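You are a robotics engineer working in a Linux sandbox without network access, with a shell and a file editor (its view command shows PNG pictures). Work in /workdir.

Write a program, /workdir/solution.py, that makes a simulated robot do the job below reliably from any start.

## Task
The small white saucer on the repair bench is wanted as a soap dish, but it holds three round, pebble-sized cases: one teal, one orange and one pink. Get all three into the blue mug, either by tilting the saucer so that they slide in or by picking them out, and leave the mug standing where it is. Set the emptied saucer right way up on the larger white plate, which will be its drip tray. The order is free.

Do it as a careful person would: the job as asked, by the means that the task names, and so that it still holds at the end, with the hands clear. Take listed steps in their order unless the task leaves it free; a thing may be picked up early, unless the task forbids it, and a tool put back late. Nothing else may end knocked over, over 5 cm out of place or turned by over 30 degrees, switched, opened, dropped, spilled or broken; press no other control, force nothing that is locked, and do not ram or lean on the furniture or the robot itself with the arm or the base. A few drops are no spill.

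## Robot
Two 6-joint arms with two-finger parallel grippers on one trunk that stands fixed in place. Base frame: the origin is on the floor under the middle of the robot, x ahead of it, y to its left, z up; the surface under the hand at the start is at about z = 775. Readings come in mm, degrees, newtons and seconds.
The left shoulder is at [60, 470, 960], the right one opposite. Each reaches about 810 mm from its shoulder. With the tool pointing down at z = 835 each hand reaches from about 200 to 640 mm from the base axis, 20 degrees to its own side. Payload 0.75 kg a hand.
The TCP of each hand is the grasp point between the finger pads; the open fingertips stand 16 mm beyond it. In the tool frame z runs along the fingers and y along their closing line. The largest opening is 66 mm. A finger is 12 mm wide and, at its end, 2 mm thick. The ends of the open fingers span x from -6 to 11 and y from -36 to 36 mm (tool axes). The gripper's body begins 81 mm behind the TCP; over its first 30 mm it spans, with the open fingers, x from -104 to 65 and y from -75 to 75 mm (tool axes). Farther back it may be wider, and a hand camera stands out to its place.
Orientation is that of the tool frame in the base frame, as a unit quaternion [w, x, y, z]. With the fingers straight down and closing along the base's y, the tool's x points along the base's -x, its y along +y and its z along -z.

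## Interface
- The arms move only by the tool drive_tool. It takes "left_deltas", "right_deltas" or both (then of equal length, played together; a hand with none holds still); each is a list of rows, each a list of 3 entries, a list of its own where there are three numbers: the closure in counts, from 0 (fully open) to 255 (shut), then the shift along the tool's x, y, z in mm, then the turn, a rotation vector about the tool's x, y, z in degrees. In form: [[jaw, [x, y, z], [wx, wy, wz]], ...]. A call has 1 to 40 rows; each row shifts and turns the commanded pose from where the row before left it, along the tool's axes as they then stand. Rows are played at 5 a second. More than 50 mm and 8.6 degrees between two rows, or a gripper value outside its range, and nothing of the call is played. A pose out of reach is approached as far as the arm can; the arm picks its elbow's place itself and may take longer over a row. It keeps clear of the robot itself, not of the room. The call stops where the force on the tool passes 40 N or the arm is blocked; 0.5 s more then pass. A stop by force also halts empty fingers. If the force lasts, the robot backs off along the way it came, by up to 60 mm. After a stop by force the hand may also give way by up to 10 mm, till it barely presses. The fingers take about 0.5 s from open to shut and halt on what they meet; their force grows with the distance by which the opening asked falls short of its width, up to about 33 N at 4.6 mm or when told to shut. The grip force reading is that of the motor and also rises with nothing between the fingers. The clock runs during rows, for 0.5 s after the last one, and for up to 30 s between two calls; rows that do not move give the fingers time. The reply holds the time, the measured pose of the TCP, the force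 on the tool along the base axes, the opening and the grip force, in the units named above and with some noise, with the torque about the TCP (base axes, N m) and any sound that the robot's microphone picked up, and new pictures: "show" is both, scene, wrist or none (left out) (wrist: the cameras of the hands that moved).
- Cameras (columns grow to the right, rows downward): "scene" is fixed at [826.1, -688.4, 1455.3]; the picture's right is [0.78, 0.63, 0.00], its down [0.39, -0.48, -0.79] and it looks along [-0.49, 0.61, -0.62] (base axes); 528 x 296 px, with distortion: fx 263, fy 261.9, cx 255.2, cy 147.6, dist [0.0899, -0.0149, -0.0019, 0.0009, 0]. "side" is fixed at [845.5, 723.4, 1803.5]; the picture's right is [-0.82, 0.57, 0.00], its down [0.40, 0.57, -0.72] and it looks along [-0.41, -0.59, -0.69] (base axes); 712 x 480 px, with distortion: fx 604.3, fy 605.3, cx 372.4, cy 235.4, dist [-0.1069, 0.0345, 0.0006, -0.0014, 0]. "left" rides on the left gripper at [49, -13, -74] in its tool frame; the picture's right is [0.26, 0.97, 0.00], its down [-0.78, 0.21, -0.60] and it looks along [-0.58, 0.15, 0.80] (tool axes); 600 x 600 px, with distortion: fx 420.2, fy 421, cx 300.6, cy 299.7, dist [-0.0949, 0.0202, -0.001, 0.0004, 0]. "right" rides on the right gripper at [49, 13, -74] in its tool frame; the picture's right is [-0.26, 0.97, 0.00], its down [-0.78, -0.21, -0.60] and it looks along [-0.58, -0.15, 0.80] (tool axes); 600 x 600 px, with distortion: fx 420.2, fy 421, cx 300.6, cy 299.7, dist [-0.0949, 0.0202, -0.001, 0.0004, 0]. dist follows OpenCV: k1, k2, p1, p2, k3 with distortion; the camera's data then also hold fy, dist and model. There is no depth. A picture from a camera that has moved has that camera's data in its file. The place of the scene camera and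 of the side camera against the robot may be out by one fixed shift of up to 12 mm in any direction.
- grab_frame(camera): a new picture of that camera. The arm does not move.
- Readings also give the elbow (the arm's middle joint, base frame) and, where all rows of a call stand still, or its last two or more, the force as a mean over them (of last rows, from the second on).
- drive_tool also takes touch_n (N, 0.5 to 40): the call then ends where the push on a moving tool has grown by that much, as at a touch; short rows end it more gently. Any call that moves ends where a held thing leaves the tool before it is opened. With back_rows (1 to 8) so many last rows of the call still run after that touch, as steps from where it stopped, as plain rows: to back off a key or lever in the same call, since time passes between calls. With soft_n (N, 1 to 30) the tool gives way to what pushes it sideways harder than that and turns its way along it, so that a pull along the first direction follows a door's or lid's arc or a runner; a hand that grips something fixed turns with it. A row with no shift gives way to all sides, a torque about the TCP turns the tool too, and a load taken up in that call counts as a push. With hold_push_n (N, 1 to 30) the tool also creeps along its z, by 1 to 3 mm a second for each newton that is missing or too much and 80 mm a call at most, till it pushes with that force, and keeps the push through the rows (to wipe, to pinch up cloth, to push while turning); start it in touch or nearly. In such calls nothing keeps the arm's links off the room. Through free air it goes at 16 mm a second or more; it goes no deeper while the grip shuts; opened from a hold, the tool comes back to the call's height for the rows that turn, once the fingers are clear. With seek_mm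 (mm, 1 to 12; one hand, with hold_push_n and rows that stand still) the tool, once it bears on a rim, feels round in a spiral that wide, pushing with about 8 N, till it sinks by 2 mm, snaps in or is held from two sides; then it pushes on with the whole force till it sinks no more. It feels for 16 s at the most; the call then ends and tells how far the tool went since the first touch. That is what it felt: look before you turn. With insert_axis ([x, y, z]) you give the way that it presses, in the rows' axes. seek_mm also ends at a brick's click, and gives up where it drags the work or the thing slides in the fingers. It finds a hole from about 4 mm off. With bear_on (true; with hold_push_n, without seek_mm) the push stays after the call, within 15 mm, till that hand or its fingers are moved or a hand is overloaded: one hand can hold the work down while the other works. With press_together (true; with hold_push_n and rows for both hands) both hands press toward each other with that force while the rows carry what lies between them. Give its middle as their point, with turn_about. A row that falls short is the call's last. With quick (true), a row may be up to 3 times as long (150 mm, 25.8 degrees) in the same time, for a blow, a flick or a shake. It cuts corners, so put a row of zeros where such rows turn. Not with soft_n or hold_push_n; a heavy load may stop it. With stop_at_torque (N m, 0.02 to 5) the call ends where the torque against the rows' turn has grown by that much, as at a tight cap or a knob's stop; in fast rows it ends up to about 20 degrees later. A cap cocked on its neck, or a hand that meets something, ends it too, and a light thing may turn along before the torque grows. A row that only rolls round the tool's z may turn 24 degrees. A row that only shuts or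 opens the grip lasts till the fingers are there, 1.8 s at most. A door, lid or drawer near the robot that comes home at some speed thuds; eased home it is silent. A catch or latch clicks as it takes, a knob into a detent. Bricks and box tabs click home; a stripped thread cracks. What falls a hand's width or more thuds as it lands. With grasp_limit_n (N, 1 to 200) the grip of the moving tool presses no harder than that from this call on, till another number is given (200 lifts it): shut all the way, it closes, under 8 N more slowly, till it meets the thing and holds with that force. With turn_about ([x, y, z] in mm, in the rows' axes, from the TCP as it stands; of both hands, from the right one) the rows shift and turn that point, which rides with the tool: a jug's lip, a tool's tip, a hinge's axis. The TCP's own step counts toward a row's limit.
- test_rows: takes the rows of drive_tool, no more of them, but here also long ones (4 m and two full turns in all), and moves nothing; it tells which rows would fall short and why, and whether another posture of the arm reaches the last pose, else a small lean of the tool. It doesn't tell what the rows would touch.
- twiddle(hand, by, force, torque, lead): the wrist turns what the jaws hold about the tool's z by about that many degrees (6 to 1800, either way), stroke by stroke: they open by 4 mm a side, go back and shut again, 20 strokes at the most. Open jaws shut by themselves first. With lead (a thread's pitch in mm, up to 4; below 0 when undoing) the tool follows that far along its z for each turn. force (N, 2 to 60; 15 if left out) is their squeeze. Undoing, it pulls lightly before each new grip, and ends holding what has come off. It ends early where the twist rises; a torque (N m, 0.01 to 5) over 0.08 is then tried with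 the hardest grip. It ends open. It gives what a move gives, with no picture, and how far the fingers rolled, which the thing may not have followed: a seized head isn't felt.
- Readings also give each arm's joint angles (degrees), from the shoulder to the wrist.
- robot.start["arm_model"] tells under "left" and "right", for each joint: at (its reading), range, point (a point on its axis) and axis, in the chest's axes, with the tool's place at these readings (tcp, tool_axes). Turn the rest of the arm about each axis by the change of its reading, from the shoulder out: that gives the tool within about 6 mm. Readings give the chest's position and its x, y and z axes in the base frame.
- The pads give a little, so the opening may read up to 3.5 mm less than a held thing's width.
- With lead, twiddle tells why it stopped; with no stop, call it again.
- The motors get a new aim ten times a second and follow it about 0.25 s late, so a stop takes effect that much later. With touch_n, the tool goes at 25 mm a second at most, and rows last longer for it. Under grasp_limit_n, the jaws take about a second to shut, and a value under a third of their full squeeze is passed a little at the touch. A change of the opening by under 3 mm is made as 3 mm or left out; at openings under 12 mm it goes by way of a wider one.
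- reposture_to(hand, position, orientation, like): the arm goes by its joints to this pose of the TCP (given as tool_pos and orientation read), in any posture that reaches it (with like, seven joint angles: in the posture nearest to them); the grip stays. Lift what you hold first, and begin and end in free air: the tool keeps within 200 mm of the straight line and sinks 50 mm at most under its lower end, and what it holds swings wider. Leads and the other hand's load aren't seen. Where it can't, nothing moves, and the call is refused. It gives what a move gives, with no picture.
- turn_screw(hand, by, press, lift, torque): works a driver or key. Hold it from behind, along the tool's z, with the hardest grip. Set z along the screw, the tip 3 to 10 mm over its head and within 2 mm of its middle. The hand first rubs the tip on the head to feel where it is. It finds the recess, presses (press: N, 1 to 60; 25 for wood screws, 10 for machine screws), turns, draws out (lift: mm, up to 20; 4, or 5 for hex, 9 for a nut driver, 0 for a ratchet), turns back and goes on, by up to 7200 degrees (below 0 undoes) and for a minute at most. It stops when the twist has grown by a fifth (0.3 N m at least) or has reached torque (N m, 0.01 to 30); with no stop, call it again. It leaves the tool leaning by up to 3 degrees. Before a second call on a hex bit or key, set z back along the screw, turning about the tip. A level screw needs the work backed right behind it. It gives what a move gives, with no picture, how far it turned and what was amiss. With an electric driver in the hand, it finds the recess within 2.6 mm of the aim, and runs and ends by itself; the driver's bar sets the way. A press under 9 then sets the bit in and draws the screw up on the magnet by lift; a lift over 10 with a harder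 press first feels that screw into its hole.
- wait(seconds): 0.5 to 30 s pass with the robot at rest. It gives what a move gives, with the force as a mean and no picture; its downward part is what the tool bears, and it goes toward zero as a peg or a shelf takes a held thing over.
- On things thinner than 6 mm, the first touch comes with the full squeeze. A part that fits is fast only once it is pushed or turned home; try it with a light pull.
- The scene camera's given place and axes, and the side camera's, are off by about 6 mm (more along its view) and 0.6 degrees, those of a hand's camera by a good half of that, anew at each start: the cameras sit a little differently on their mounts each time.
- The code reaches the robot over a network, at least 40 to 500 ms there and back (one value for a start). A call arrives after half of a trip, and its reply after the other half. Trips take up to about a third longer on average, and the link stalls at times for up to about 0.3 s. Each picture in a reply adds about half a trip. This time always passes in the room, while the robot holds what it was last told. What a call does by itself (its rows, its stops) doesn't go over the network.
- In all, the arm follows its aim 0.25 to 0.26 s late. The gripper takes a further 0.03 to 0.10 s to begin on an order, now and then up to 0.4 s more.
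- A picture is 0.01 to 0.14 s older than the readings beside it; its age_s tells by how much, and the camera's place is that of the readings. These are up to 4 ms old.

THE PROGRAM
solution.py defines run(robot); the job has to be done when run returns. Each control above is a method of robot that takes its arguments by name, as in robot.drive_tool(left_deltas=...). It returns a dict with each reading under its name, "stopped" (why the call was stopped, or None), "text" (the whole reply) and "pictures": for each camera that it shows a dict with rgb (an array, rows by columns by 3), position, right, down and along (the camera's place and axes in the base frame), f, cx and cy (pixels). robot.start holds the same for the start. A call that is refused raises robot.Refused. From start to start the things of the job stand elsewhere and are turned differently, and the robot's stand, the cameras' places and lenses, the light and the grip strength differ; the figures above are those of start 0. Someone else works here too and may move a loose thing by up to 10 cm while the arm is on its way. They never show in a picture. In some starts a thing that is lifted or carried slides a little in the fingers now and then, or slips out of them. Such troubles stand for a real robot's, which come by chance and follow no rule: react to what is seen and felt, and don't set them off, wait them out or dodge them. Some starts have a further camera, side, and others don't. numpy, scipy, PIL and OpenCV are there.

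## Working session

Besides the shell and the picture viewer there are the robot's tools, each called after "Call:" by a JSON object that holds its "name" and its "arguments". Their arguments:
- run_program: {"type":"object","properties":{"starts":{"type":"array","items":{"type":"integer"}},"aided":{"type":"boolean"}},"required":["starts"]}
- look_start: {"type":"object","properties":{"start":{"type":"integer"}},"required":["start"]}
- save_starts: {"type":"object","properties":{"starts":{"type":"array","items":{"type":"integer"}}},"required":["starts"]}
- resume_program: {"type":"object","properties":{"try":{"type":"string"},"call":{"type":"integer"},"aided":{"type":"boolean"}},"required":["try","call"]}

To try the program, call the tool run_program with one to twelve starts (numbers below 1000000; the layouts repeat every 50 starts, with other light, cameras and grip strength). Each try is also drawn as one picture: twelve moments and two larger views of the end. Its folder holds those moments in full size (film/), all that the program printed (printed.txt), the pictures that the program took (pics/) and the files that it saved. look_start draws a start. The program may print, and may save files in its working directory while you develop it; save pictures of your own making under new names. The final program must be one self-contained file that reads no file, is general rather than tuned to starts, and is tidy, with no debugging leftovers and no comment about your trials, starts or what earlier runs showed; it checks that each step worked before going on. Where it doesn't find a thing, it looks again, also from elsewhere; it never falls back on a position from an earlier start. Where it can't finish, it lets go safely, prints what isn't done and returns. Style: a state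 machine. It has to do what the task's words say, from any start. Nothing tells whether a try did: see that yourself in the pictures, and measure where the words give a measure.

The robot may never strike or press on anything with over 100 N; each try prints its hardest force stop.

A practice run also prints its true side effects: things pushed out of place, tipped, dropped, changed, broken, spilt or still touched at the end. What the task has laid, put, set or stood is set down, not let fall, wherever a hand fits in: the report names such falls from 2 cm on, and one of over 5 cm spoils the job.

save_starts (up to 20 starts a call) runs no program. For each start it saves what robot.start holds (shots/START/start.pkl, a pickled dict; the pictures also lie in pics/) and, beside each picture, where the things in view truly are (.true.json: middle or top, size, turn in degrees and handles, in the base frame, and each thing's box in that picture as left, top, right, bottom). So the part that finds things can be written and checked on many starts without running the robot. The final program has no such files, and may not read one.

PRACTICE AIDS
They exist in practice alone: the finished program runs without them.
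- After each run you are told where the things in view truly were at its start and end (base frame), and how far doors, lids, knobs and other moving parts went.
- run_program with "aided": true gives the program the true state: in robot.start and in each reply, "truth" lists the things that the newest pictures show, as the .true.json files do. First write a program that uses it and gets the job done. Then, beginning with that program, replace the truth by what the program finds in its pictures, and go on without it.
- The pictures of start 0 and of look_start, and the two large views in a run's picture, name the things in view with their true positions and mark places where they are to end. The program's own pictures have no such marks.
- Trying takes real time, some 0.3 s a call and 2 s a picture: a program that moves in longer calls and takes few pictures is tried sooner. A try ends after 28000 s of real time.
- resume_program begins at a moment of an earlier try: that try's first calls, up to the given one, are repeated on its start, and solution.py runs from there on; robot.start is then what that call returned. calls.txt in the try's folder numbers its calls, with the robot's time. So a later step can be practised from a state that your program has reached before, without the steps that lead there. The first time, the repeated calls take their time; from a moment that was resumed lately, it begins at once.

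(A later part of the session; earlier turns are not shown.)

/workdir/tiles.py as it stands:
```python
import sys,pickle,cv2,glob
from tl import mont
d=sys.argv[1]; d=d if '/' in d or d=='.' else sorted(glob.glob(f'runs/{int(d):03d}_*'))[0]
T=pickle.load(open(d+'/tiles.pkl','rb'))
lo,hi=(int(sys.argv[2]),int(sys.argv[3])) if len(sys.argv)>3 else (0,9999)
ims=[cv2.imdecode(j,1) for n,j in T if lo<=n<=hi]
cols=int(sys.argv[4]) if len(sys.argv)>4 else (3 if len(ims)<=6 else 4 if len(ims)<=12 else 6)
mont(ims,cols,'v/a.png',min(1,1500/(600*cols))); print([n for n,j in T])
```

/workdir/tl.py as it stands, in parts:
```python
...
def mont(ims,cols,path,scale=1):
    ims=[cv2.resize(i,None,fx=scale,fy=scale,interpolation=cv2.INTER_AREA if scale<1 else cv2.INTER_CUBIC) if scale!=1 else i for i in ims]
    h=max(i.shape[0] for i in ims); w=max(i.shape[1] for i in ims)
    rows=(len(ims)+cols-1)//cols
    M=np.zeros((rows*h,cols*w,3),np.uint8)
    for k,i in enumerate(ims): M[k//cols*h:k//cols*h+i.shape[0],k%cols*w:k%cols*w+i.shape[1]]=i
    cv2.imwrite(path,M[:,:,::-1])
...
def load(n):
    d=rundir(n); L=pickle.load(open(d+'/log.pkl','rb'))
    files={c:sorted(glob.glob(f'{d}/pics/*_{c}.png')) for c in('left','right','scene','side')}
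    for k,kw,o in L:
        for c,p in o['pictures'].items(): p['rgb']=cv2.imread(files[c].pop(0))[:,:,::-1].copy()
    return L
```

```bash
cd /workdir; free -m; cat /sys/fs/cgroup/memory.max /sys/fs/cgroup/memory.peak /sys/fs/cgroup/memory.events 2>/dev/null; nproc; dmesg 2>/dev/null | tail -5; for s in 5 60 51 57 62; do echo == $s; ls runs/015_start$s; tail -c 300 runs/015_start$s/printed.txt; echo; tail -2 runs/015_start$s/calls.txt; done; ulimit -a
```

```text
               total        used        free      shared  buff/cache   available
Mem:            3984         341        3603          13         259        3643
Swap:              0           0           0
2
== 5
calls.txt
film
film.png
pics
printed.txt
solution.py
] t=164.3 r n=5 p [509.7 -86.2 842.9] q [ 29  40  96 104  36 -36] F [-10  -6   6] w 2.7 33.2  
   [78] t=166.5 r n=7 p [506.6 -87.7 882.1] q [ 29  34  95  91  35 -20] F [  0  -2 -11] w 1.9 32.8  
   [79] t=168.3 r n=2 p [507.  -87.2 883. ] q [ 29  34  95  91  35 -20] F [  0   0 -10] w 1.9 32.9  PIC

78 166.5 s drive_tool
79 168.3 s drive_tool
== 60
calls.txt
film
film.png
pics
printed.txt
solution.py
 [99] t=223.1 l n=17 p [ 303.9  403.5 1078.3] q [ 15 -20 107   0  93   0] F [11 -4  4] w 66.0 0.0  
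   [100] t=227.8 r n=15 p [ 316.4 -414.1  869.3] q [-27   2 158  87  56 -65] F [ 1 -3  7] w 32.1 0.0  
   [101] t=234.9 l n=21 p [ 213.7  -41.2 1029.3] q [74 30 52 -2 88  8] F [-6 23 -9] w 66.0 0.1  

100 227.8 s drive_tool
101 234.9 s drive_tool
== 51
calls.txt
film
film.png
pics
printed.txt
solution.py
1.7 -280.2  804.7] tilt [ 0.1 -0.7] m 1.00 s 1.00 sd [1.  0.6 2.  1.1 1.1] 0.1s
      plate [ 444.2 -263.9  804.5] tilt [0.1 0.1] m 0.79 s 1.00 sd [1.4 2.5 2.  1.  0.8] 0.5s
   [69] t=137.5 r n=16 p [ 502.9 -170.8  895.8] q [ 17  31 101  85  52 -33] F [-3 -2  5] w 32.0 0.0  
   [70] t=138.6 r n=2 p 
69 137.5 s drive_tool
70 138.6 s drive_tool
== 57
calls.txt
film
film.png
pics
printed.txt
solution.py

   [107] t=269.6 r n=2 p [ 403.5 -340.8  888.5] q [  1   3 143  99  39 -45] F [ 2 -2  4] w 2.4 19.8  PIC
      held True [ 4.2 26.9 69.8] [ -1.6  54.2 -18.6] at [ 446.3 -282.3  869.7] tilt [-11.9  11.8]
   [108] t=271.1 l n=2 p [ 236.4  -30.4 1029. ] q [71 30 53 -2 88  8] F [1 2 0] w 66.0 0.1  PIC

107 269.6 s drive_tool
108 271.1 s drive_tool
== 62
calls.txt
film
film.png
pics
printed.txt
solution.py
    plate [ 505.3 -259.8  798.9] tilt [ 0.6 -0.7] m 1.00 s 1.00 sd [0.9 0.9 2.  1.9 1.9] 0.0s
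   [71] t=146.4 r n=14 p [ 473.2 -175.1  895.7] q [ 21  23 115 102  42 -43] F [-2 -1  5] w 32.0 0.0  
   [72] t=147.6 r n=2 p [ 473.1 -175.1  895.2] q [ 21  23 115 102  42 -43] F [-2 -1  4] w 32.0 0.0  PIC

71 146.4 s drive_tool
72 147.6 s drive_tool
real-time non-blocking time  (microseconds, -R) unlimited
core file size              (blocks, -c) 0
data seg size               (kbytes, -d) unlimited
scheduling priority                 (-e) 0
file size                   (blocks, -f) unlimited
pending signals                     (-i) 15873
max locked memory           (kbytes, -l) 8192
max memory size             (kbytes, -m) unlimited
open files                          (-n) 20000
pipe size                (512 bytes, -p) 8
POSIX message queues         (bytes, -q) 819200
real-time priority                  (-r) 0
stack size                  (kbytes, -s) 8192
cpu time                   (seconds, -t) unlimited
max user processes                  (-u) 15873
virtual memory              (kbytes, -v) unlimited
file locks                          (-x) unlimited
```

```bash
cd /workdir && for s in 5 60 65 72 77 78 51 53 57 62 71 74; do echo == $s $(grep -c "" runs/015_start$s/calls.txt) $(grep -c PIC runs/015_start$s/printed.txt); grep -nE "Setback|TEXT|Traceback|NOT FOUND|held False|put_aside" runs/015_start$s/printed.txt | cut -c1-260 | head -40; done
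```

```text
== 5 79 27
63:      plate NOT FOUND 0.5s
69:      plate NOT FOUND 0.5s
108:      plate NOT FOUND 0.4s
114:      plate NOT FOUND 0.5s
== 60 101 36
57:      pink NOT FOUND 0.0s
64:      pink NOT FOUND 0.0s
71:      pink NOT FOUND 0.0s
76:      pink NOT FOUND 0.0s
79:      pink NOT FOUND 0.0s
82:      pink NOT FOUND 0.0s
92:      pink NOT FOUND 0.0s
97:      pink NOT FOUND 0.0s
102:      pink NOT FOUND 0.0s
107:      pink NOT FOUND 0.0s
126:STATE put_aside in mug []
129:   TEXT ["right joints allow a turn about the tool's z of: [170.0, -170.0]", "stopped in row 14 (right hand): the force on the tool changed by as much as was asked; the commanded pose now lies on the row's line, as far along as the tool got"]
141:      pink NOT FOUND 0.0s
148:      pink NOT FOUND 0.0s
== 65 265 85
36:STATE put_aside in mug []
39:   TEXT ["right joints allow a turn about the tool's z of: [220.0, -130.0]", "stopped in row 12 (right hand): the force on the tool changed by as much as was asked; the commanded pose now lies on the row's line, as far along as the tool got"]
49:      teal NOT FOUND 0.0s
75:Setback: the teal case is not where it was
80:      plate NOT FOUND 0.3s
112:STATE put_aside in mug []
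115:   TEXT ["right joints allow a turn about the tool's z of: [100.0, -240.0]", "stopped in row 8 (right hand): the force on the tool changed by as much as was asked; the commanded pose now lies on the row's line, as far along as the tool got"]
117:   TEXT ["right joints allow a turn about the tool's z of: [100.0, -240.0]", "stopped in row 2 (right hand): the force on the tool changed by as much as was asked; the commanded pose now lies on the row's line, as far along as the tool got"]
119:   TEXT ["right joints allow a turn about the tool's z of: [100.0, -240.0]", "stopped in row 3 (right hand): the force on the tool changed by as much as was asked; the commanded pose now lies on the row's line, as far along as the tool got"]
197:STATE put_aside in mug ['pink']
200:   TEXT ["right joints allow a turn about the tool's z of: [130.0, -210.0]", "stopped in row 15 (right hand): the force on the tool changed by as much as was asked; the commanded pose now lies on the row's line, as far along as the tool got"]
259:      orange NOT FOUND 0.2s
266:      orange NOT FOUND 0.5s
273:      orange NOT FOUND 0.1s
280:      orange NOT FOUND 0.0s
288:      orange NOT FOUND 0.0s
297:      orange NOT FOUND 0.0s
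301:      orange NOT FOUND 0.0s
304:      orange NOT FOUND 0.0s
310:      orange NOT FOUND 0.0s
315:      orange NOT FOUND 0.0s
335:STATE put_aside in mug ['pink']
338:   TEXT ["right joints allow a turn about the tool's z of: [180.0, -160.0]", "stopped in row 15 (right hand): the force on the tool changed by as much as was asked; the commanded pose now lies on the row's line, as far along as the tool got"]
348:      teal NOT FOUND 0.0s
349:      orange NOT FOUND 0.0s
360:      orange NOT FOUND 0.0s
368:      orange NOT FOUND 0.0s
375:      orange NOT FOUND 0.1s
382:      orange NOT FOUND 0.0s
390:      orange NOT FOUND 0.0s
399:      orange NOT FOUND 0.0s
403:      orange NOT FOUND 0.0s
406:      orange NOT FOUND 0.0s
412:      orange NOT FOUND 0.0s
417:      orange NOT FOUND 0.0s
463:      orange NOT FOUND 0.0s
470:      orange NOT FOUND 0.0s
477:      orange NOT FOUND 0.1s
484:      orange NOT FOUND 0.0s
490:      orange NOT FOUND 0.0s
== 72 92 32
111:      plate NOT FOUND 0.5s
112:      saucer NOT FOUND 0.7s
== 77 132 42
12:      pink NOT FOUND 0.3s
18:      pink NOT FOUND 0.0s
87:STATE put_aside in mug ['pink']
90:   TEXT ["right joints allow a turn about the tool's z of: [90.0, -250.0]", "stopped in row 13 (right hand): the force on the tool changed by as much as was asked; the commanded pose now lies on the row's line, as far along as the tool got"]
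100:      orange NOT FOUND 0.5s
123:Setback: the orange case is not where it was
136:      orange NOT FOUND 0.4s
200:      plate NOT FOUND 0.4s
== 78 129 38
4:      mug NOT FOUND 0.3s
77:STATE put_aside in mug ['pink']
80:   TEXT ["right joints allow a turn about the tool's z of: [130.0, -210.0]", "stopped in row 3 (right hand): the force on the tool changed by as much as was asked; the commanded pose now lies on the row's line, as far along as the tool got"]
82:   TEXT ["right joints allow a turn about the tool's z of: [130.0, -210.0]", "stopped in row 3 (right hand): the force on the tool changed by as much as was asked; the commanded pose now lies on the row's line, as far along as the tool got"]
84:   TEXT ["right joints allow a turn about the tool's z of: [130.0, -210.0]", "stopped in row 5 (right hand): the force on the tool changed by as much as was asked; the commanded pose now lies on the row's line, as far along as the tool got"]
156:STATE put_aside in mug ['orange', 'pink']
159:   TEXT ["right joints allow a turn about the tool's z of: [180.0, -170.0]", "stopped in row 16 (right hand): the force on the tool changed by as much as was asked; the commanded pose now lies on the row's line, as far along as the tool got"]
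234:      held False [ 4.9 32.2 63.1] [ -0.4  51.2 -25.7] at [545.7 -82.7 891.7] tilt [-1.   2.3]
244:      held False [ 4.8 27.5 75. ] [ -2.4  53.8 -19.6] at [ 483.1 -299.1  843.7] tilt [-6.5 11.2]
== 51 70 24
68:      plate NOT FOUND 0.3s
== 53 102 35
2:      plate NOT FOUND 0.4s
64:      plate NOT FOUND 0.4s
68:      saucer NOT FOUND 0.9s
69:      plate NOT FOUND 0.3s
112:Setback: the orange case is not where it was
117:      plate NOT FOUND 0.3s
== 57 108 35
75:STATE put_aside in mug ['pink']
78:   TEXT ["right joints allow a turn about the tool's z of: [130.0, -220.0]", "stopped in row 2 (right hand): the force on the tool changed by as much as was asked; the commanded pose now lies on the row's line, as far along as the tool got"]
80:   TEXT ["right joints allow a turn about the tool's z of: [130.0, -220.0]", "stopped in row 2 (right hand): the force on the tool changed by as much as was asked; the commanded pose now lies on the row's line, as far along as the tool got"]
82:   TEXT ["right joints allow a turn about the tool's z of: [130.0, -220.0]", "stopped in row 3 (right hand): the force on the tool changed by as much as was asked; the commanded pose now lies on the row's line, as far along as the tool got"]
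105:      orange NOT FOUND 0.0s
106:Setback: the orange case is not where it was
113:      mug NOT FOUND 0.4s
== 62 72 25
4:      mug NOT FOUND 0.3s
63:      plate NOT FOUND 0.4s
69:      plate NOT FOUND 0.5s
70:      saucer NOT FOUND 0.7s
113:      plate NOT FOUND 0.6s
== 71 107 35
75:STATE put_aside in mug ['pink']
78:   TEXT ["right joints allow a turn about the tool's z of: [170.0, -170.0]", "stopped in row 13 (right hand): the force on the tool changed by as much as was asked; the commanded pose now lies on the row's line, as far along as the tool got"]
145:      plate NOT FOUND 0.4s
207:      held False [ 6.2 26.6 68.9] [ -2.5  53.7 -19.8] at [ 461.3 -342.7  864.9] tilt [-9.3 13.5]
== 74 116 35
76:STATE put_aside in mug ['pink']
78:   TEXT ["right joints allow a turn about the tool's z of: [170.0, -170.0]", 'stops so far: 1, the hardest at 40 N', 'stopped in row 4 (right hand): the force on the tool passed its limit at 40 N (the readings are from after the stop); the commanded pose is
79:Setback: the right arm was stopped (stopped in row 4 (right hand): the force on the tool passed its limit at 40 N (the readings are from after the stop); the commanded pose is now the measured one)
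82:      plate NOT FOUND 0.2s
87:STATE put_aside in mug ['pink']
89:   TEXT ["right joints allow a turn about the tool's z of: [170.0, -170.0]", 'stops so far: 2, the hardest at 40 N', 'stopped in row 4 (right hand): the force on the tool passed its limit at 40 N (the readings are from after the stop); the commanded pose is
90:Setback: the right arm was stopped (stopped in row 4 (right hand): the force on the tool passed its limit at 40 N (the readings are from after the stop); the commanded pose is now the measured one)
97:STATE put_aside in mug ['pink']
100:   TEXT ["right joints allow a turn about the tool's z of: [170.0, -180.0]", 'stops so far: 2, the hardest at 40 N', "stopped in row 15 (right hand): the force on the tool changed by as much as was asked; the commanded pose now lies on the row's line, as f
227:      held False [ 1.6 26.7 69.8] [  1.   53.6 -20.1] at [ 432.4 -317.3  871. ] tilt [-7.6  6.3]
```

```bash
cd /workdir && sed -n '28,125p;190,262p' runs/015_start65/printed.txt | cut -c1-175 | grep -v "^      ->"; python3 tiles.py runs/015_start65 17 46 4
```

```text
      mug [510.3  59.2 879.9] tilt [-0.3  0.3] m 0.99 s 0.89 sd [0.4 4.1 1.2 0.5 0.3] 0.1s
      teal [530.4 -89.3 848.9] tilt [ 3.6 -0.9] m 1.00 s 0.65 sd [0.3 0.8 0.9 2.3 1. ] 0.1s
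   [10] t=31.2 r n=8 p [530.7 -87.9 853.9] q [ 34  51  50  18  68 -60] F [-22 -16   1] w 48.0 0.1  
      left over [-0.1 -0.1  0.4]
   [11] t=33.2 r n=5 p [531.7 -87.1 853.8] q [ 34  51  50  18  68 -60] F [-2 -2  3] w 34.1 20.5  
   [12] t=35.6 r n=8 p [529.1 -91.8 928.5] q [ 34  50  38  16  83 -55] F [-4 -2 -8] w 34.1 21.2  
STATE deposit in mug []
STATE put_aside in mug []
   [13] t=39.3 r n=13 p [ 419.8 -140.8  830.9] q [ 38  27 101  18  35 -42] F [3 2 6] w 34.1 21.1  
   [14] t=42.6 r n=16 p [ 421.6 -138.9  802.5] q [ 39  30 102  19  31 -44] F [1 1 0] w 34.1 20.7 stopped in row 12 (right hand): the force on the tool changed by as much as wa
   TEXT ["right joints allow a turn about the tool's z of: [220.0, -130.0]", "stopped in row 12 (right hand): the force on the tool changed by as much as was asked; the comman
   [15] t=44.5 r n=5 p [ 420.9 -138.7  802.3] q [ 39  30 102  19  31 -44] F [-2  0  0] w 48.1 0.1  
   [16] t=46.4 r n=5 p [ 416.1 -147.2  814.7] q [ 38  28 103  19  34 -44] F [12  9 -8] w 48.1 0.0  
   [17] t=48.2 r n=5 p [ 414.2 -150.7  856.1] q [ 38  23 102  15  40 -40] F [ -1   0 -10] w 48.1 0.1  
STATE inspect in mug []
   [18] t=51.8 r n=14 p [ 303.5 -402.9 1079.1] q [ 15 -20 107   0  94   0] F [12  4  5] w 48.1 0.1  
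   [19] t=56.2 l n=18 p [413.5  17.5 941.7] q [52 41 51 -1 78  3] F [-17  24  -6] w 66.0 0.0  
   [20] t=57.4 l n=2 p [413.6  17.3 941.8] q [52 41 51 -1 78  3] F [-16  22  -6] w 66.0 0.1  PIC
      saucer [528.9 -76.4 842.8] tilt [ 0.2 -0.2] m 0.99 s 1.00 sd [0.8 0.7 1.  0.2 0.3] 0.1s
      teal NOT FOUND 0.0s
      orange [548.6 -64.2 847.4] tilt [-1. -1.] m 1.00 s 0.82 sd [1.5 1.  1.4 1.7 2.2] 0.1s
      pink [510.3 -65.5 847.3] tilt [0.6 2.4] m 1.00 s 0.83 sd [1.1 1.  1.4 1.6 1.9] 0.1s
   [21] t=63.9 l n=18 p [ 305.3  404.  1077.9] q [ 15 -20 107   0  93   0] F [13 -5  5] w 66.0 0.0  
   [22] t=67.7 r n=14 p [ 396.9 -134.8  961.9] q [ 45  42  48   1 111   2] F [-20 -20  -5] w 66.0 0.1  
   [23] t=68.9 r n=2 p [ 396.9 -134.7  961.9] q [ 45  42  48   1 111   2] F [-13 -13  -3] w 66.0 0.2  PIC
      plate [ 465.  -279.2  793. ] tilt [1.1 1.2] m 1.00 s 0.58 sd [0.4 0.7 1.3 0.6 0.3] 0.2s
      saucer [527.5 -66.4 842.9] tilt [ 1.  -0.5] m 1.00 s 1.00 sd [0.8 0.4 1.1 0.3 0.3] 0.0s
      mug [500.4  65.3 879.8] tilt [-0.1  0.2] m 1.00 s 0.31 sd [5.  5.9 6.7 2.2 2.6] 0.0s
      teal [ 417.1 -140.9  793.5] tilt [-1.7 -3.9] m 1.00 s 1.00 sd [0.7 0.2 3.2 1.3 1.3] 0.1s
      PLAN teal left 0.53 room 1.0 posture [-64.5 576.8 793.5  18.9 -40.8 -24.8] 0.8s
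STATE pick in mug []
   [24] t=73.8 r n=14 p [ 304.2 -406.  1079.8] q [ 14 -20 107   0  94   0] F [12  5  6] w 66.0 0.1  
   [25] t=79.9 l n=25 p [364.1 -93.5 872.9] q [ 68  41  75 -44  29  60] F [ 2 -5  5] w 48.0 0.1  
   [26] t=81.1 l n=2 p [364.  -93.2 871.7] q [ 68  41  75 -44  29  60] F [0 1 6] w 48.0 0.1  PIC
      plate [ 443.4 -311.3  803.4] tilt [-0.3  0.3] m 1.00 s 0.49 sd [5.  4.5 3.3 0.7 0.6] 0.0s
      teal [ 402.7 -166.1  797.4] tilt [-3.  -2.6] m 0.99 s 1.00 sd [1.4 1.5 1.4 1.3 1.2] 0.1s
   [27] t=83.4 l n=6 p [ 384.  -145.1  823.3] q [ 68  58  52 -36  35  52] F [-10  28   4] w 48.0 0.0  
   [28] t=84.6 l n=2 p [ 383.9 -145.4  823.1] q [ 68  58  52 -36  35  52] F [-9 25  4] w 48.0 0.0  PIC
      plate [ 446.4 -305.3  804.9] tilt [-0.7  0.4] m 0.97 s 0.30 sd [18.3 11.9  4.6  0.7  0.9] 0.0s
      teal [ 475.  -184.   798.5] tilt [-1.2 -2.2] m 0.98 s 1.00 sd [2.5 1.3 1.  0.9 0.9] 0.0s
Setback: the teal case is not where it was
STATE recover in mug []
   [29] t=86.9 l n=6 p [ 364.2 -126.8  822.5] q [ 69  53  61 -39  34  55] F [ 10 -28  -8] w 48.0 0.0  
   [30] t=88.7 l n=5 p [ 362.8 -126.1  862.3] q [ 69  50  60 -35  38  50] F [-1  3 -9] w 48.0 0.0  
STATE survey in mug []
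      plate NOT FOUND 0.3s
      saucer [546.8 -78.3 840.4] tilt [ 0.8 -0.2] m 1.00 s 1.00 sd [1.2 2.4 2.  0.8 0.7] 0.5s
      mug [526.8  68.3 870.4] tilt [ 0.2 -1.4] m 0.85 s 1.00 sd [1.2 2.1 2.  1.6 1.3] 0.3s
      plate [ 477.  -273.1  795.4] tilt [1.2 0.1] m 1.00 s 1.00 sd [0.7 1.2 2.  1.3 1.3] 0.3s
STATE inspect in mug []
   [33] t=93.8 l n=10 p [403.6  23.  939.6] q [53 40 53 -1 80  4] F [ 5 -8 -6] w 66.0 0.0  
   [34] t=95.0 l n=2 p [403.7  22.9 940.2] q [53 40 53 -1 80  4] F [ 5 -8 -6] w 66.0 0.1  PIC
      saucer [532.3 -74.  844.1] tilt [ 1.9 -2.2] m 0.99 s 1.00 sd [0.9 0.7 1.  0.2 0.3] 0.1s
      teal [ 486.7 -171.7  793.1] tilt [-2.  -4.1] m 0.87 s 1.00 sd [1.8 3.3 3.3 2.7 2.2] 0.1s
      orange [548.9 -64.8 847.3] tilt [-0.9 -0.3] m 1.00 s 0.81 sd [1.6 1.  1.4 1.7 2.1] 0.1s
      pink [510.3 -65.8 847.2] tilt [0.8 2.2] m 1.00 s 0.82 sd [1.2 1.  1.4 1.7 2. ] 0.1s
      PLAN pink right 0.23 room 0.99 posture [ 47.2 563.6 847.2 -16.4 -11.4  55.3] 2.7s
STATE pick in mug []
   [35] t=102.7 l n=18 p [ 304.3  403.3 1078.7] q [ 15 -20 107   0  94   0] F [13 -4  5] w 66.0 0.1  
   [36] t=107.1 r n=17 p [476.4 -61.  949.2] q [ 50  42  49 -17  79  60] F [-17 -22  -5] w 48.0 0.0  
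   [37] t=108.3 r n=2 p [476.5 -60.8 949.3] q [ 50  42  49 -17  79  60] F [-16 -21  -5] w 48.0 0.1  PIC
      plate [ 471.2 -287.9  798. ] tilt [-0.4  0.1] m 1.00 s 0.38 sd [4.  5.5 6.5 0.9 1.2] 0.1s
      saucer [528.  -69.3 842.7] tilt [0.5 0.1] m 1.00 s 0.71 sd [0.4 0.2 0.7 0.3 0.3] 0.1s
      pink [508.5 -58.  846.9] tilt [-1.9 -6.1] m 1.00 s 0.80 sd [1.1 0.3 1.2 1.1 3.1] 0.1s
   [38] t=110.8 r n=6 p [495.5 -56.9 887.7] q [ 49  49  48 -18  73  60] F [-18 -20  -1] w 48.0 0.1  
   [39] t=111.9 r n=2 p [495.8 -56.8 887.9] q [ 49  49  48 -18  73  60] F [-17 -18   0] w 48.0 0.1  PIC
      saucer [528.2 -69.9 842.6] tilt [-0.1  0.2] m 1.00 s 0.63 sd [0.2 0.1 0.4 0.2 0.2] 0.0s
      pink [511.1 -59.1 845.8] tilt [1.5 0.8] m 0.92 s 0.79 sd [0.7 0.3 0.9 1.1 1.7] 0.1s
   [40] t=114.7 r n=8 p [510.5 -56.7 850. ] q [ 48  54  47 -18  70  60] F [-6 -6  3] w 48.0 0.1  
      left over [ 0.1 -1.5  0.9]
   [41] t=116.7 r n=5 p [511.6 -55.9 849.9] q [ 48  54  47 -18  69  60] F [4 7 5] w 34.1 21.4  
   [42] t=119.1 r n=8 p [503.5 -61.7 922.9] q [ 48  51  37 -17  83  57] F [14 15 -3] w 34.0 21.0  
STATE deposit in mug []
STATE put_aside in mug []
   [43] t=122.7 r n=12 p [416.4   0.9 830.4] q [ 59  50  57 -20  64  70] F [3 4 6] w 34.0 21.4  
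   [44] t=125.1 r n=16 p [415.   -1.2 810.7] q [ 59  52  58 -20  63  70] F [-3 -6 -2] w 34.0 21.2 stopped in row 8 (right hand): the force on the tool changed by as much as wa
   TEXT ["right joints allow a turn about the tool's z of: [100.0, -240.0]", "stopped in row 8 (right hand): the force on the tool changed by as much as was asked; the command
   [45] t=126.3 r n=10 p [415.2  -1.3 810.4] q [ 59  52  58 -20  63  70] F [ 8 13  1] w 34.0 21.4 stopped in row 2 (right hand): the force on the tool changed by as much as wa
   TEXT ["right joints allow a turn about the tool's z of: [100.0, -240.0]", "stopped in row 2 (right hand): the force on the tool changed by as much as was asked; the command
   [46] t=127.7 r n=9 p [415.   -2.2 810.8] q [ 59  52  58 -20  63  70] F [1 2 1] w 34.0 21.3 stopped in row 3 (right hand): the force on the tool changed by as much as was as
   TEXT ["right joints allow a turn about the tool's z of: [100.0, -240.0]", "stopped in row 3 (right hand): the force on the tool changed by as much as was asked; the command
   [47] t=129.9 r n=5 p [414.6  -1.9 810.7] q [ 59  52  58 -20  63  70] F [-3 -5 -2] w 48.0 0.0  
   [48] t=131.7 r n=5 p [407.1  -3.  818.9] q [ 60  51  58 -20  65  70] F [13 20 -7] w 48.0 0.2  
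   [49] t=133.5 r n=5 p [406.1  -5.1 860.4] q [ 60  48  56 -20  71  68] F [ 0 -2 -9] w 48.0 0.1  
STATE inspect in mug []
   [50] t=141.2 r n=20 p [ 305.1 -405.4 1078.2] q [ 14 -20 107   1  93  -1] F [13  6  5] w 48.0 0.0  
   [51] t=145.4 l n=17 p [386.2  37.  964.2] q [53 32 62 -1 76  4] F [-13  20  -5] w 66.0 0.0  
      orange [550.8 -57.3 847.6] tilt [ 1.  -0.9] m 1.00 s 1.00 sd [0.6 0.4 0.9 1.1 1.5] 0.0s
   [78] t=251.4 r n=9 p [550.2 -54.4 852.4] q [40 54 45  0 61  0] F [-22 -18   2] w 48.0 0.0  
   [79] t=252.8 r n=2 p [551.  -54.7 852.6] q [40 54 45  0 61  0] F [-19 -16   0] w 48.0 0.1  
      left over [ 0.1 -1.7  0.3]
   [80] t=254.9 r n=5 p [552.2 -54.7 852.4] q [40 54 44  1 61  0] F [-23 -19   0] w 34.0 21.2  
   [81] t=257.5 r n=8 p [544.  -62.8 923.9] q [40 52 36  1 75  0] F [16 14 -2] w 34.2 21.2  
STATE deposit in mug ['pink']
STATE put_aside in mug ['pink']
   [82] t=261.4 r n=13 p [418.7 -16.6 834.6] q [ 55  41  74 -14  48  41] F [3 4 6] w 34.2 21.2  
   [83] t=265.9 r n=18 p [420.1 -14.7 800.8] q [ 55  45  74 -15  43  43] F [2 3 0] w 34.1 20.9 stopped in row 15 (right hand): the force on the tool changed by as much as was 
   TEXT ["right joints allow a turn about the tool's z of: [130.0, -210.0]", "stopped in row 15 (right hand): the force on the tool changed by as much as was asked; the comman
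   [84] t=268.0 r n=5 p [419.5 -15.6 800.4] q [ 55  45  74 -15  43  43] F [3 4 0] w 48.1 0.0  
   [85] t=270.0 r n=5 p [411.7 -21.3 810.3] q [ 56  42  76 -15  45  43] F [12 16 -8] w 48.1 0.1  
   [86] t=272.0 r n=5 p [409.2 -24.6 850.5] q [ 56  38  75 -14  50  41] F [ 0 -2 -9] w 48.1 0.2  
STATE inspect in mug ['pink']
   [87] t=277.0 r n=20 p [ 302.  -405.  1078.7] q [ 14 -21 108   1  93   0] F [12  5  5] w 48.1 0.0  
   [88] t=311.4 l n=18 p [412.6  16.1 939.2] q [52 41 51 -1 78  4] F [-17  24  -6] w 66.0 0.0  
   [89] t=313.2 l n=2 p [412.7  15.8 939.4] q [52 41 51 -1 78  4] F [-15  21  -5] w 66.0 0.0  PIC
      saucer [528.5 -77.1 842.1] tilt [ 0.1 -0.3] m 1.00 s 1.00 sd [0.8 0.7 1.  0.2 0.3] 0.0s
      teal [ 485.4 -170.6  794.3] tilt [-0.1 -1.3] m 0.69 s 1.00 sd [1.7 3.4 3.4 3.4 2.6] 0.3s
      orange [417.8 -25.6 791.3] tilt [-3.4 -2.1] m 0.96 s 1.00 sd [0.8 1.2 2.8 2.5 1.8] 0.1s
      PLAN orange left 0.4 room 0.75 posture [-60.  580.1 791.3  18.3  -8.2 -65.9] 2.1s
STATE pick in mug ['pink']
   [90] t=319.7 l n=12 p [387.7 -28.4 893. ] q [ 63  51  44 -19  79  71] F [ 2 -6  6] w 48.0 0.2  
   [91] t=321.1 l n=2 p [387.7 -28.1 892.5] q [ 63  51  44 -19  79  71] F [ 2 -4  5] w 48.0 0.2  PIC
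      saucer [532.1 -80.8 846.4] tilt [-0.3 -1.9] m 1.00 s 0.41 sd [8.9 1.7 5.1 0.7 1.2] 0.1s
      mug [505.7  58.6 875.9] tilt [-0.1 -0.4] m 1.00 s 0.61 sd [7.6 3.  3.1 0.6 0.8] 0.0s
      orange [417.4 -25.9 794.2] tilt [ 1.3 -3.5] m 1.00 s 1.00 sd [1.4 0.3 2.  1.1 3.1] 0.1s
   [92] t=323.7 l n=6 p [407.6 -25.  831.8] q [ 61  56  45 -20  72  72] F [-9 16  3] w 48.0 0.0  
   [93] t=325.1 l n=2 p [407.9 -25.1 831.6] q [ 61  56  45 -20  72  72] F [-6 11  3] w 48.0 0.1  PIC
      saucer [531.1 -82.7 843.1] tilt [-0.1 -0.1] m 0.98 s 0.37 sd [13.4  2.6  4.1  0.5  1. ] 0.0s
      mug [513.3  59.7 873.7] tilt [0.2 0. ] m 1.00 s 0.56 sd [19.1  7.5  1.9  0.4  0.6] 0.0s
      orange [417.3 -26.7 795.3] tilt [ 1.6 -4.3] m 1.00 s 1.00 sd [0.8 0.2 0.9 0.9 2. ] 0.1s
   [94] t=327.9 l n=7 p [417.3 -25.8 798.8] q [ 60  61  42 -20  70  72] F [-16  27   2] w 48.0 0.1  
   [95] t=329.7 l n=2 p [420.6 -26.7 799. ] q [ 60  61  42 -20  70  71] F [-17  29   2] w 48.0 0.1  
      left over [-1.   0.7  1.8]
   [96] t=331.9 l n=5 p [421.4 -26.9 799. ] q [ 60  62  40 -20  71  71] F [-16  27   2] w 34.2 20.9  
   [97] t=335.4 l n=13 p [413.4 -23.1 900.6] q [ 60  54  36 -19  82  67] F [-5  8  3] w 34.2 21.2  
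STATE deposit in mug ['pink']
   [98] t=338.6 l n=11 p [494.3  78.3 943. ] q [42 36 60  0 66  0] F [ 21 -20   2] w 34.2 21.6  
   [99] t=340.0 l n=2 p [494.2  78.4 943.2] q [42 36 60  0 66  0] F [ 20 -19   2] w 34.2 21.2  PIC
      mug [508.   68.1 876.5] tilt [1.4 0.2] m 0.96 s 0.66 sd [0.4 0.3 0.8 0.8 0.8] 0.0s
   [100] t=342.4 l n=4 p [501.1  74.  926. ] q [42 37 62  0 60  0] F [ 2 -2  6] w 34.2 20.6  
   [101] t=343.7 l n=2 p [501.1  74.  925.5] q [42 37 62  0 60  0] F [ 0 -1  6] w 34.2 21.1  PIC
      mug [507.3  66.1 876.1] tilt [0.8 0.1] m 0.93 s 0.67 sd [0.3 0.2 0.6 0.6 0.6] 0.0s
   [102] t=346.8 l n=9 p [507.9  68.7 879.8] q [42 42 62  0 56  0] F [-16  14   1] w 34.2 20.5  
   [103] t=348.6 l n=2 p [511.1  64.8 879.4] q [42 43 61  0 57  0] F [-20  18  -1] w 34.2 20.8  
      left over [-1.2  0.2  5.3]
   [104] t=350.0 l n=2 p [511.2  64.6 879.5] q [42 43 61  0 57  0] F [-17  17  -1] w 34.2 21.2  PIC
      mug [506.4  65.5 873.6] tilt [-0.7 -0.7] m 0.88 s 0.71 sd [0.2 0.1 0.3 0.3 0.3] 0.0s
   [105] t=352.6 l n=5 p [511.7  63.8 879.6] q [42 43 60  0 57  0] F [-19  16  -1] w 41.2 0.1  
   [106] t=354.6 l n=5 p [490.4  81.9 945.1] q [42 35 62  0 65  0] F [ 19 -18   0] w 41.2 0.0  
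   [107] t=356.1 l n=2 p [489.6  83.3 944.4] q [42 35 62  0 65  0] F [ 22 -19   2] w 66.0 0.1  PIC
      mug [507.8  67.4 876.9] tilt [ 0.5 -0.6] m 0.99 s 1.00 sd [0.4 0.3 0.8 0.4 0.4] 0.0s
STATE inspect in mug ['pink']
   [108] t=358.9 l n=7 p [416.8   5.5 938.1] q [53 45 45 -1 81  3] F [-19  26  -7] w 66.0 0.0  
   [109] t=360.2 l n=2 p [416.9   5.3 938.2] q [53 45 45 -1 81  3] F [-18  23  -6] w 66.0 0.0  PIC
      saucer [529.7 -75.9 842.6] tilt [ 0.6 -0.7] m 1.00 s 0.86 sd [0.8 0.7 1.1 0.3 0.3] 0.0s
      teal [ 486.6 -170.6  794. ] tilt [-0.8 -0.9] m 0.69 s 1.00 sd [1.6 3.2 3.4 3.5 2.7] 0.2s
      orange NOT FOUND 0.2s
   [110] t=363.3 l n=7 p [446.3  96.5 967.2] q [44 42 43  0 97  2] F [ 5 -6 -4] w 66.0 0.1  
   [111] t=364.7 l n=2 p [446.5  96.3 967.8] q [44 42 42  0 97  2] F [ 6 -5 -4] w 66.0 0.0  PIC
      saucer [534.9 -74.5 841.3] tilt [ 0.3 -1. ] m 1.00 s 0.70 sd [1.7 1.8 2.3 0.5 0.5] 0.0s
[1, 4, 7, 9, 20, 23, 26, 28, 31, 32, 34, 37, 39, 52, 54, 56, 62, 64, 67, 70, 72, 75, 77, 89, 91, 93, 99, 101, 104, 107, 109, 111, 113, 115, 118, 120, 123, 125, 128, 130, 132, 134, 145, 148, 151, 153, 155, 158, 160, 163, 165, 168, 170, 173, 175, 181, 183, 186, 189, 191, 193, 195, 197, 200, 202, 205, 207, 210, 212, 215, 216, 217, 218, 220, 222, 227, 229, 230, 232, 235, 242, 245, 247, 249, 252, 254, 257, 259, 262, 264]
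```

View /workdir/v/a.png

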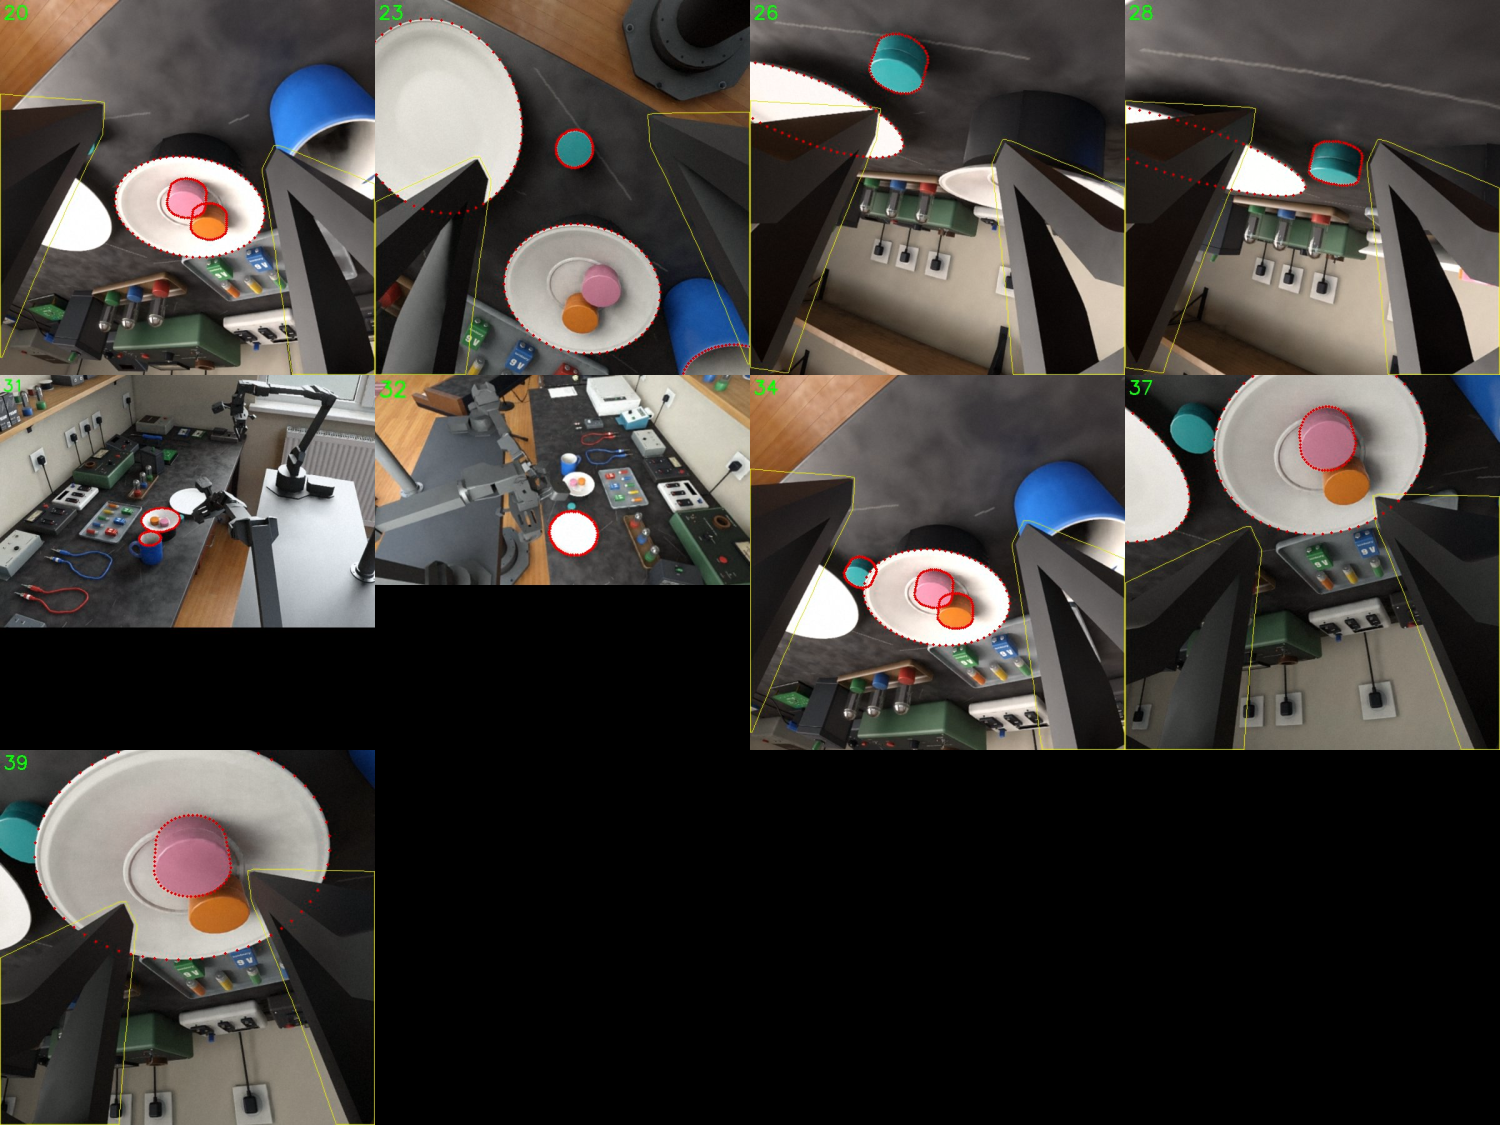

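```bash
cd /workdir && cat > tiles.py <<'E'
import sys,pickle,cv2,glob
from tl import mont
# tiles.py DIR n1,n2,... | lo-hi  [cols]
d=sys.argv[1]
T=pickle.load(open(d+'/tiles.pkl','rb'))
a=sys.argv[2] if len(sys.argv)>2 else '0-9999'
if '-' in a: lo,hi=map(int,a.split('-')); want=range(lo,hi+1)
else: want=list(map(int,a.split(',')))
ims=[cv2.imdecode(j,1) for n,j in T if n in want]
cols=int(sys.argv[3]) if len(sys.argv)>3 else (3 if len(ims)<=6 else 4 if len(ims)<=12 else 6)
mont(ims,cols,'v/a.png',min(1,1400/(600*cols))); print([n for n,j in T])
E
python3 tiles.py runs/015_start65 70,104,107,111,113,115,197,200 4
```

```text
[1, 4, 7, 9, 20, 23, 26, 28, 31, 32, 34, 37, 39, 52, 54, 56, 62, 64, 67, 70, 72, 75, 77, 89, 91, 93, 99, 101, 104, 107, 109, 111, 113, 115, 118, 120, 123, 125, 128, 130, 132, 134, 145, 148, 151, 153, 155, 158, 160, 163, 165, 168, 170, 173, 175, 181, 183, 186, 189, 191, 193, 195, 197, 200, 202, 205, 207, 210, 212, 215, 216, 217, 218, 220, 222, 227, 229, 230, 232, 235, 242, 245, 247, 249, 252, 254, 257, 259, 262, 264]
```

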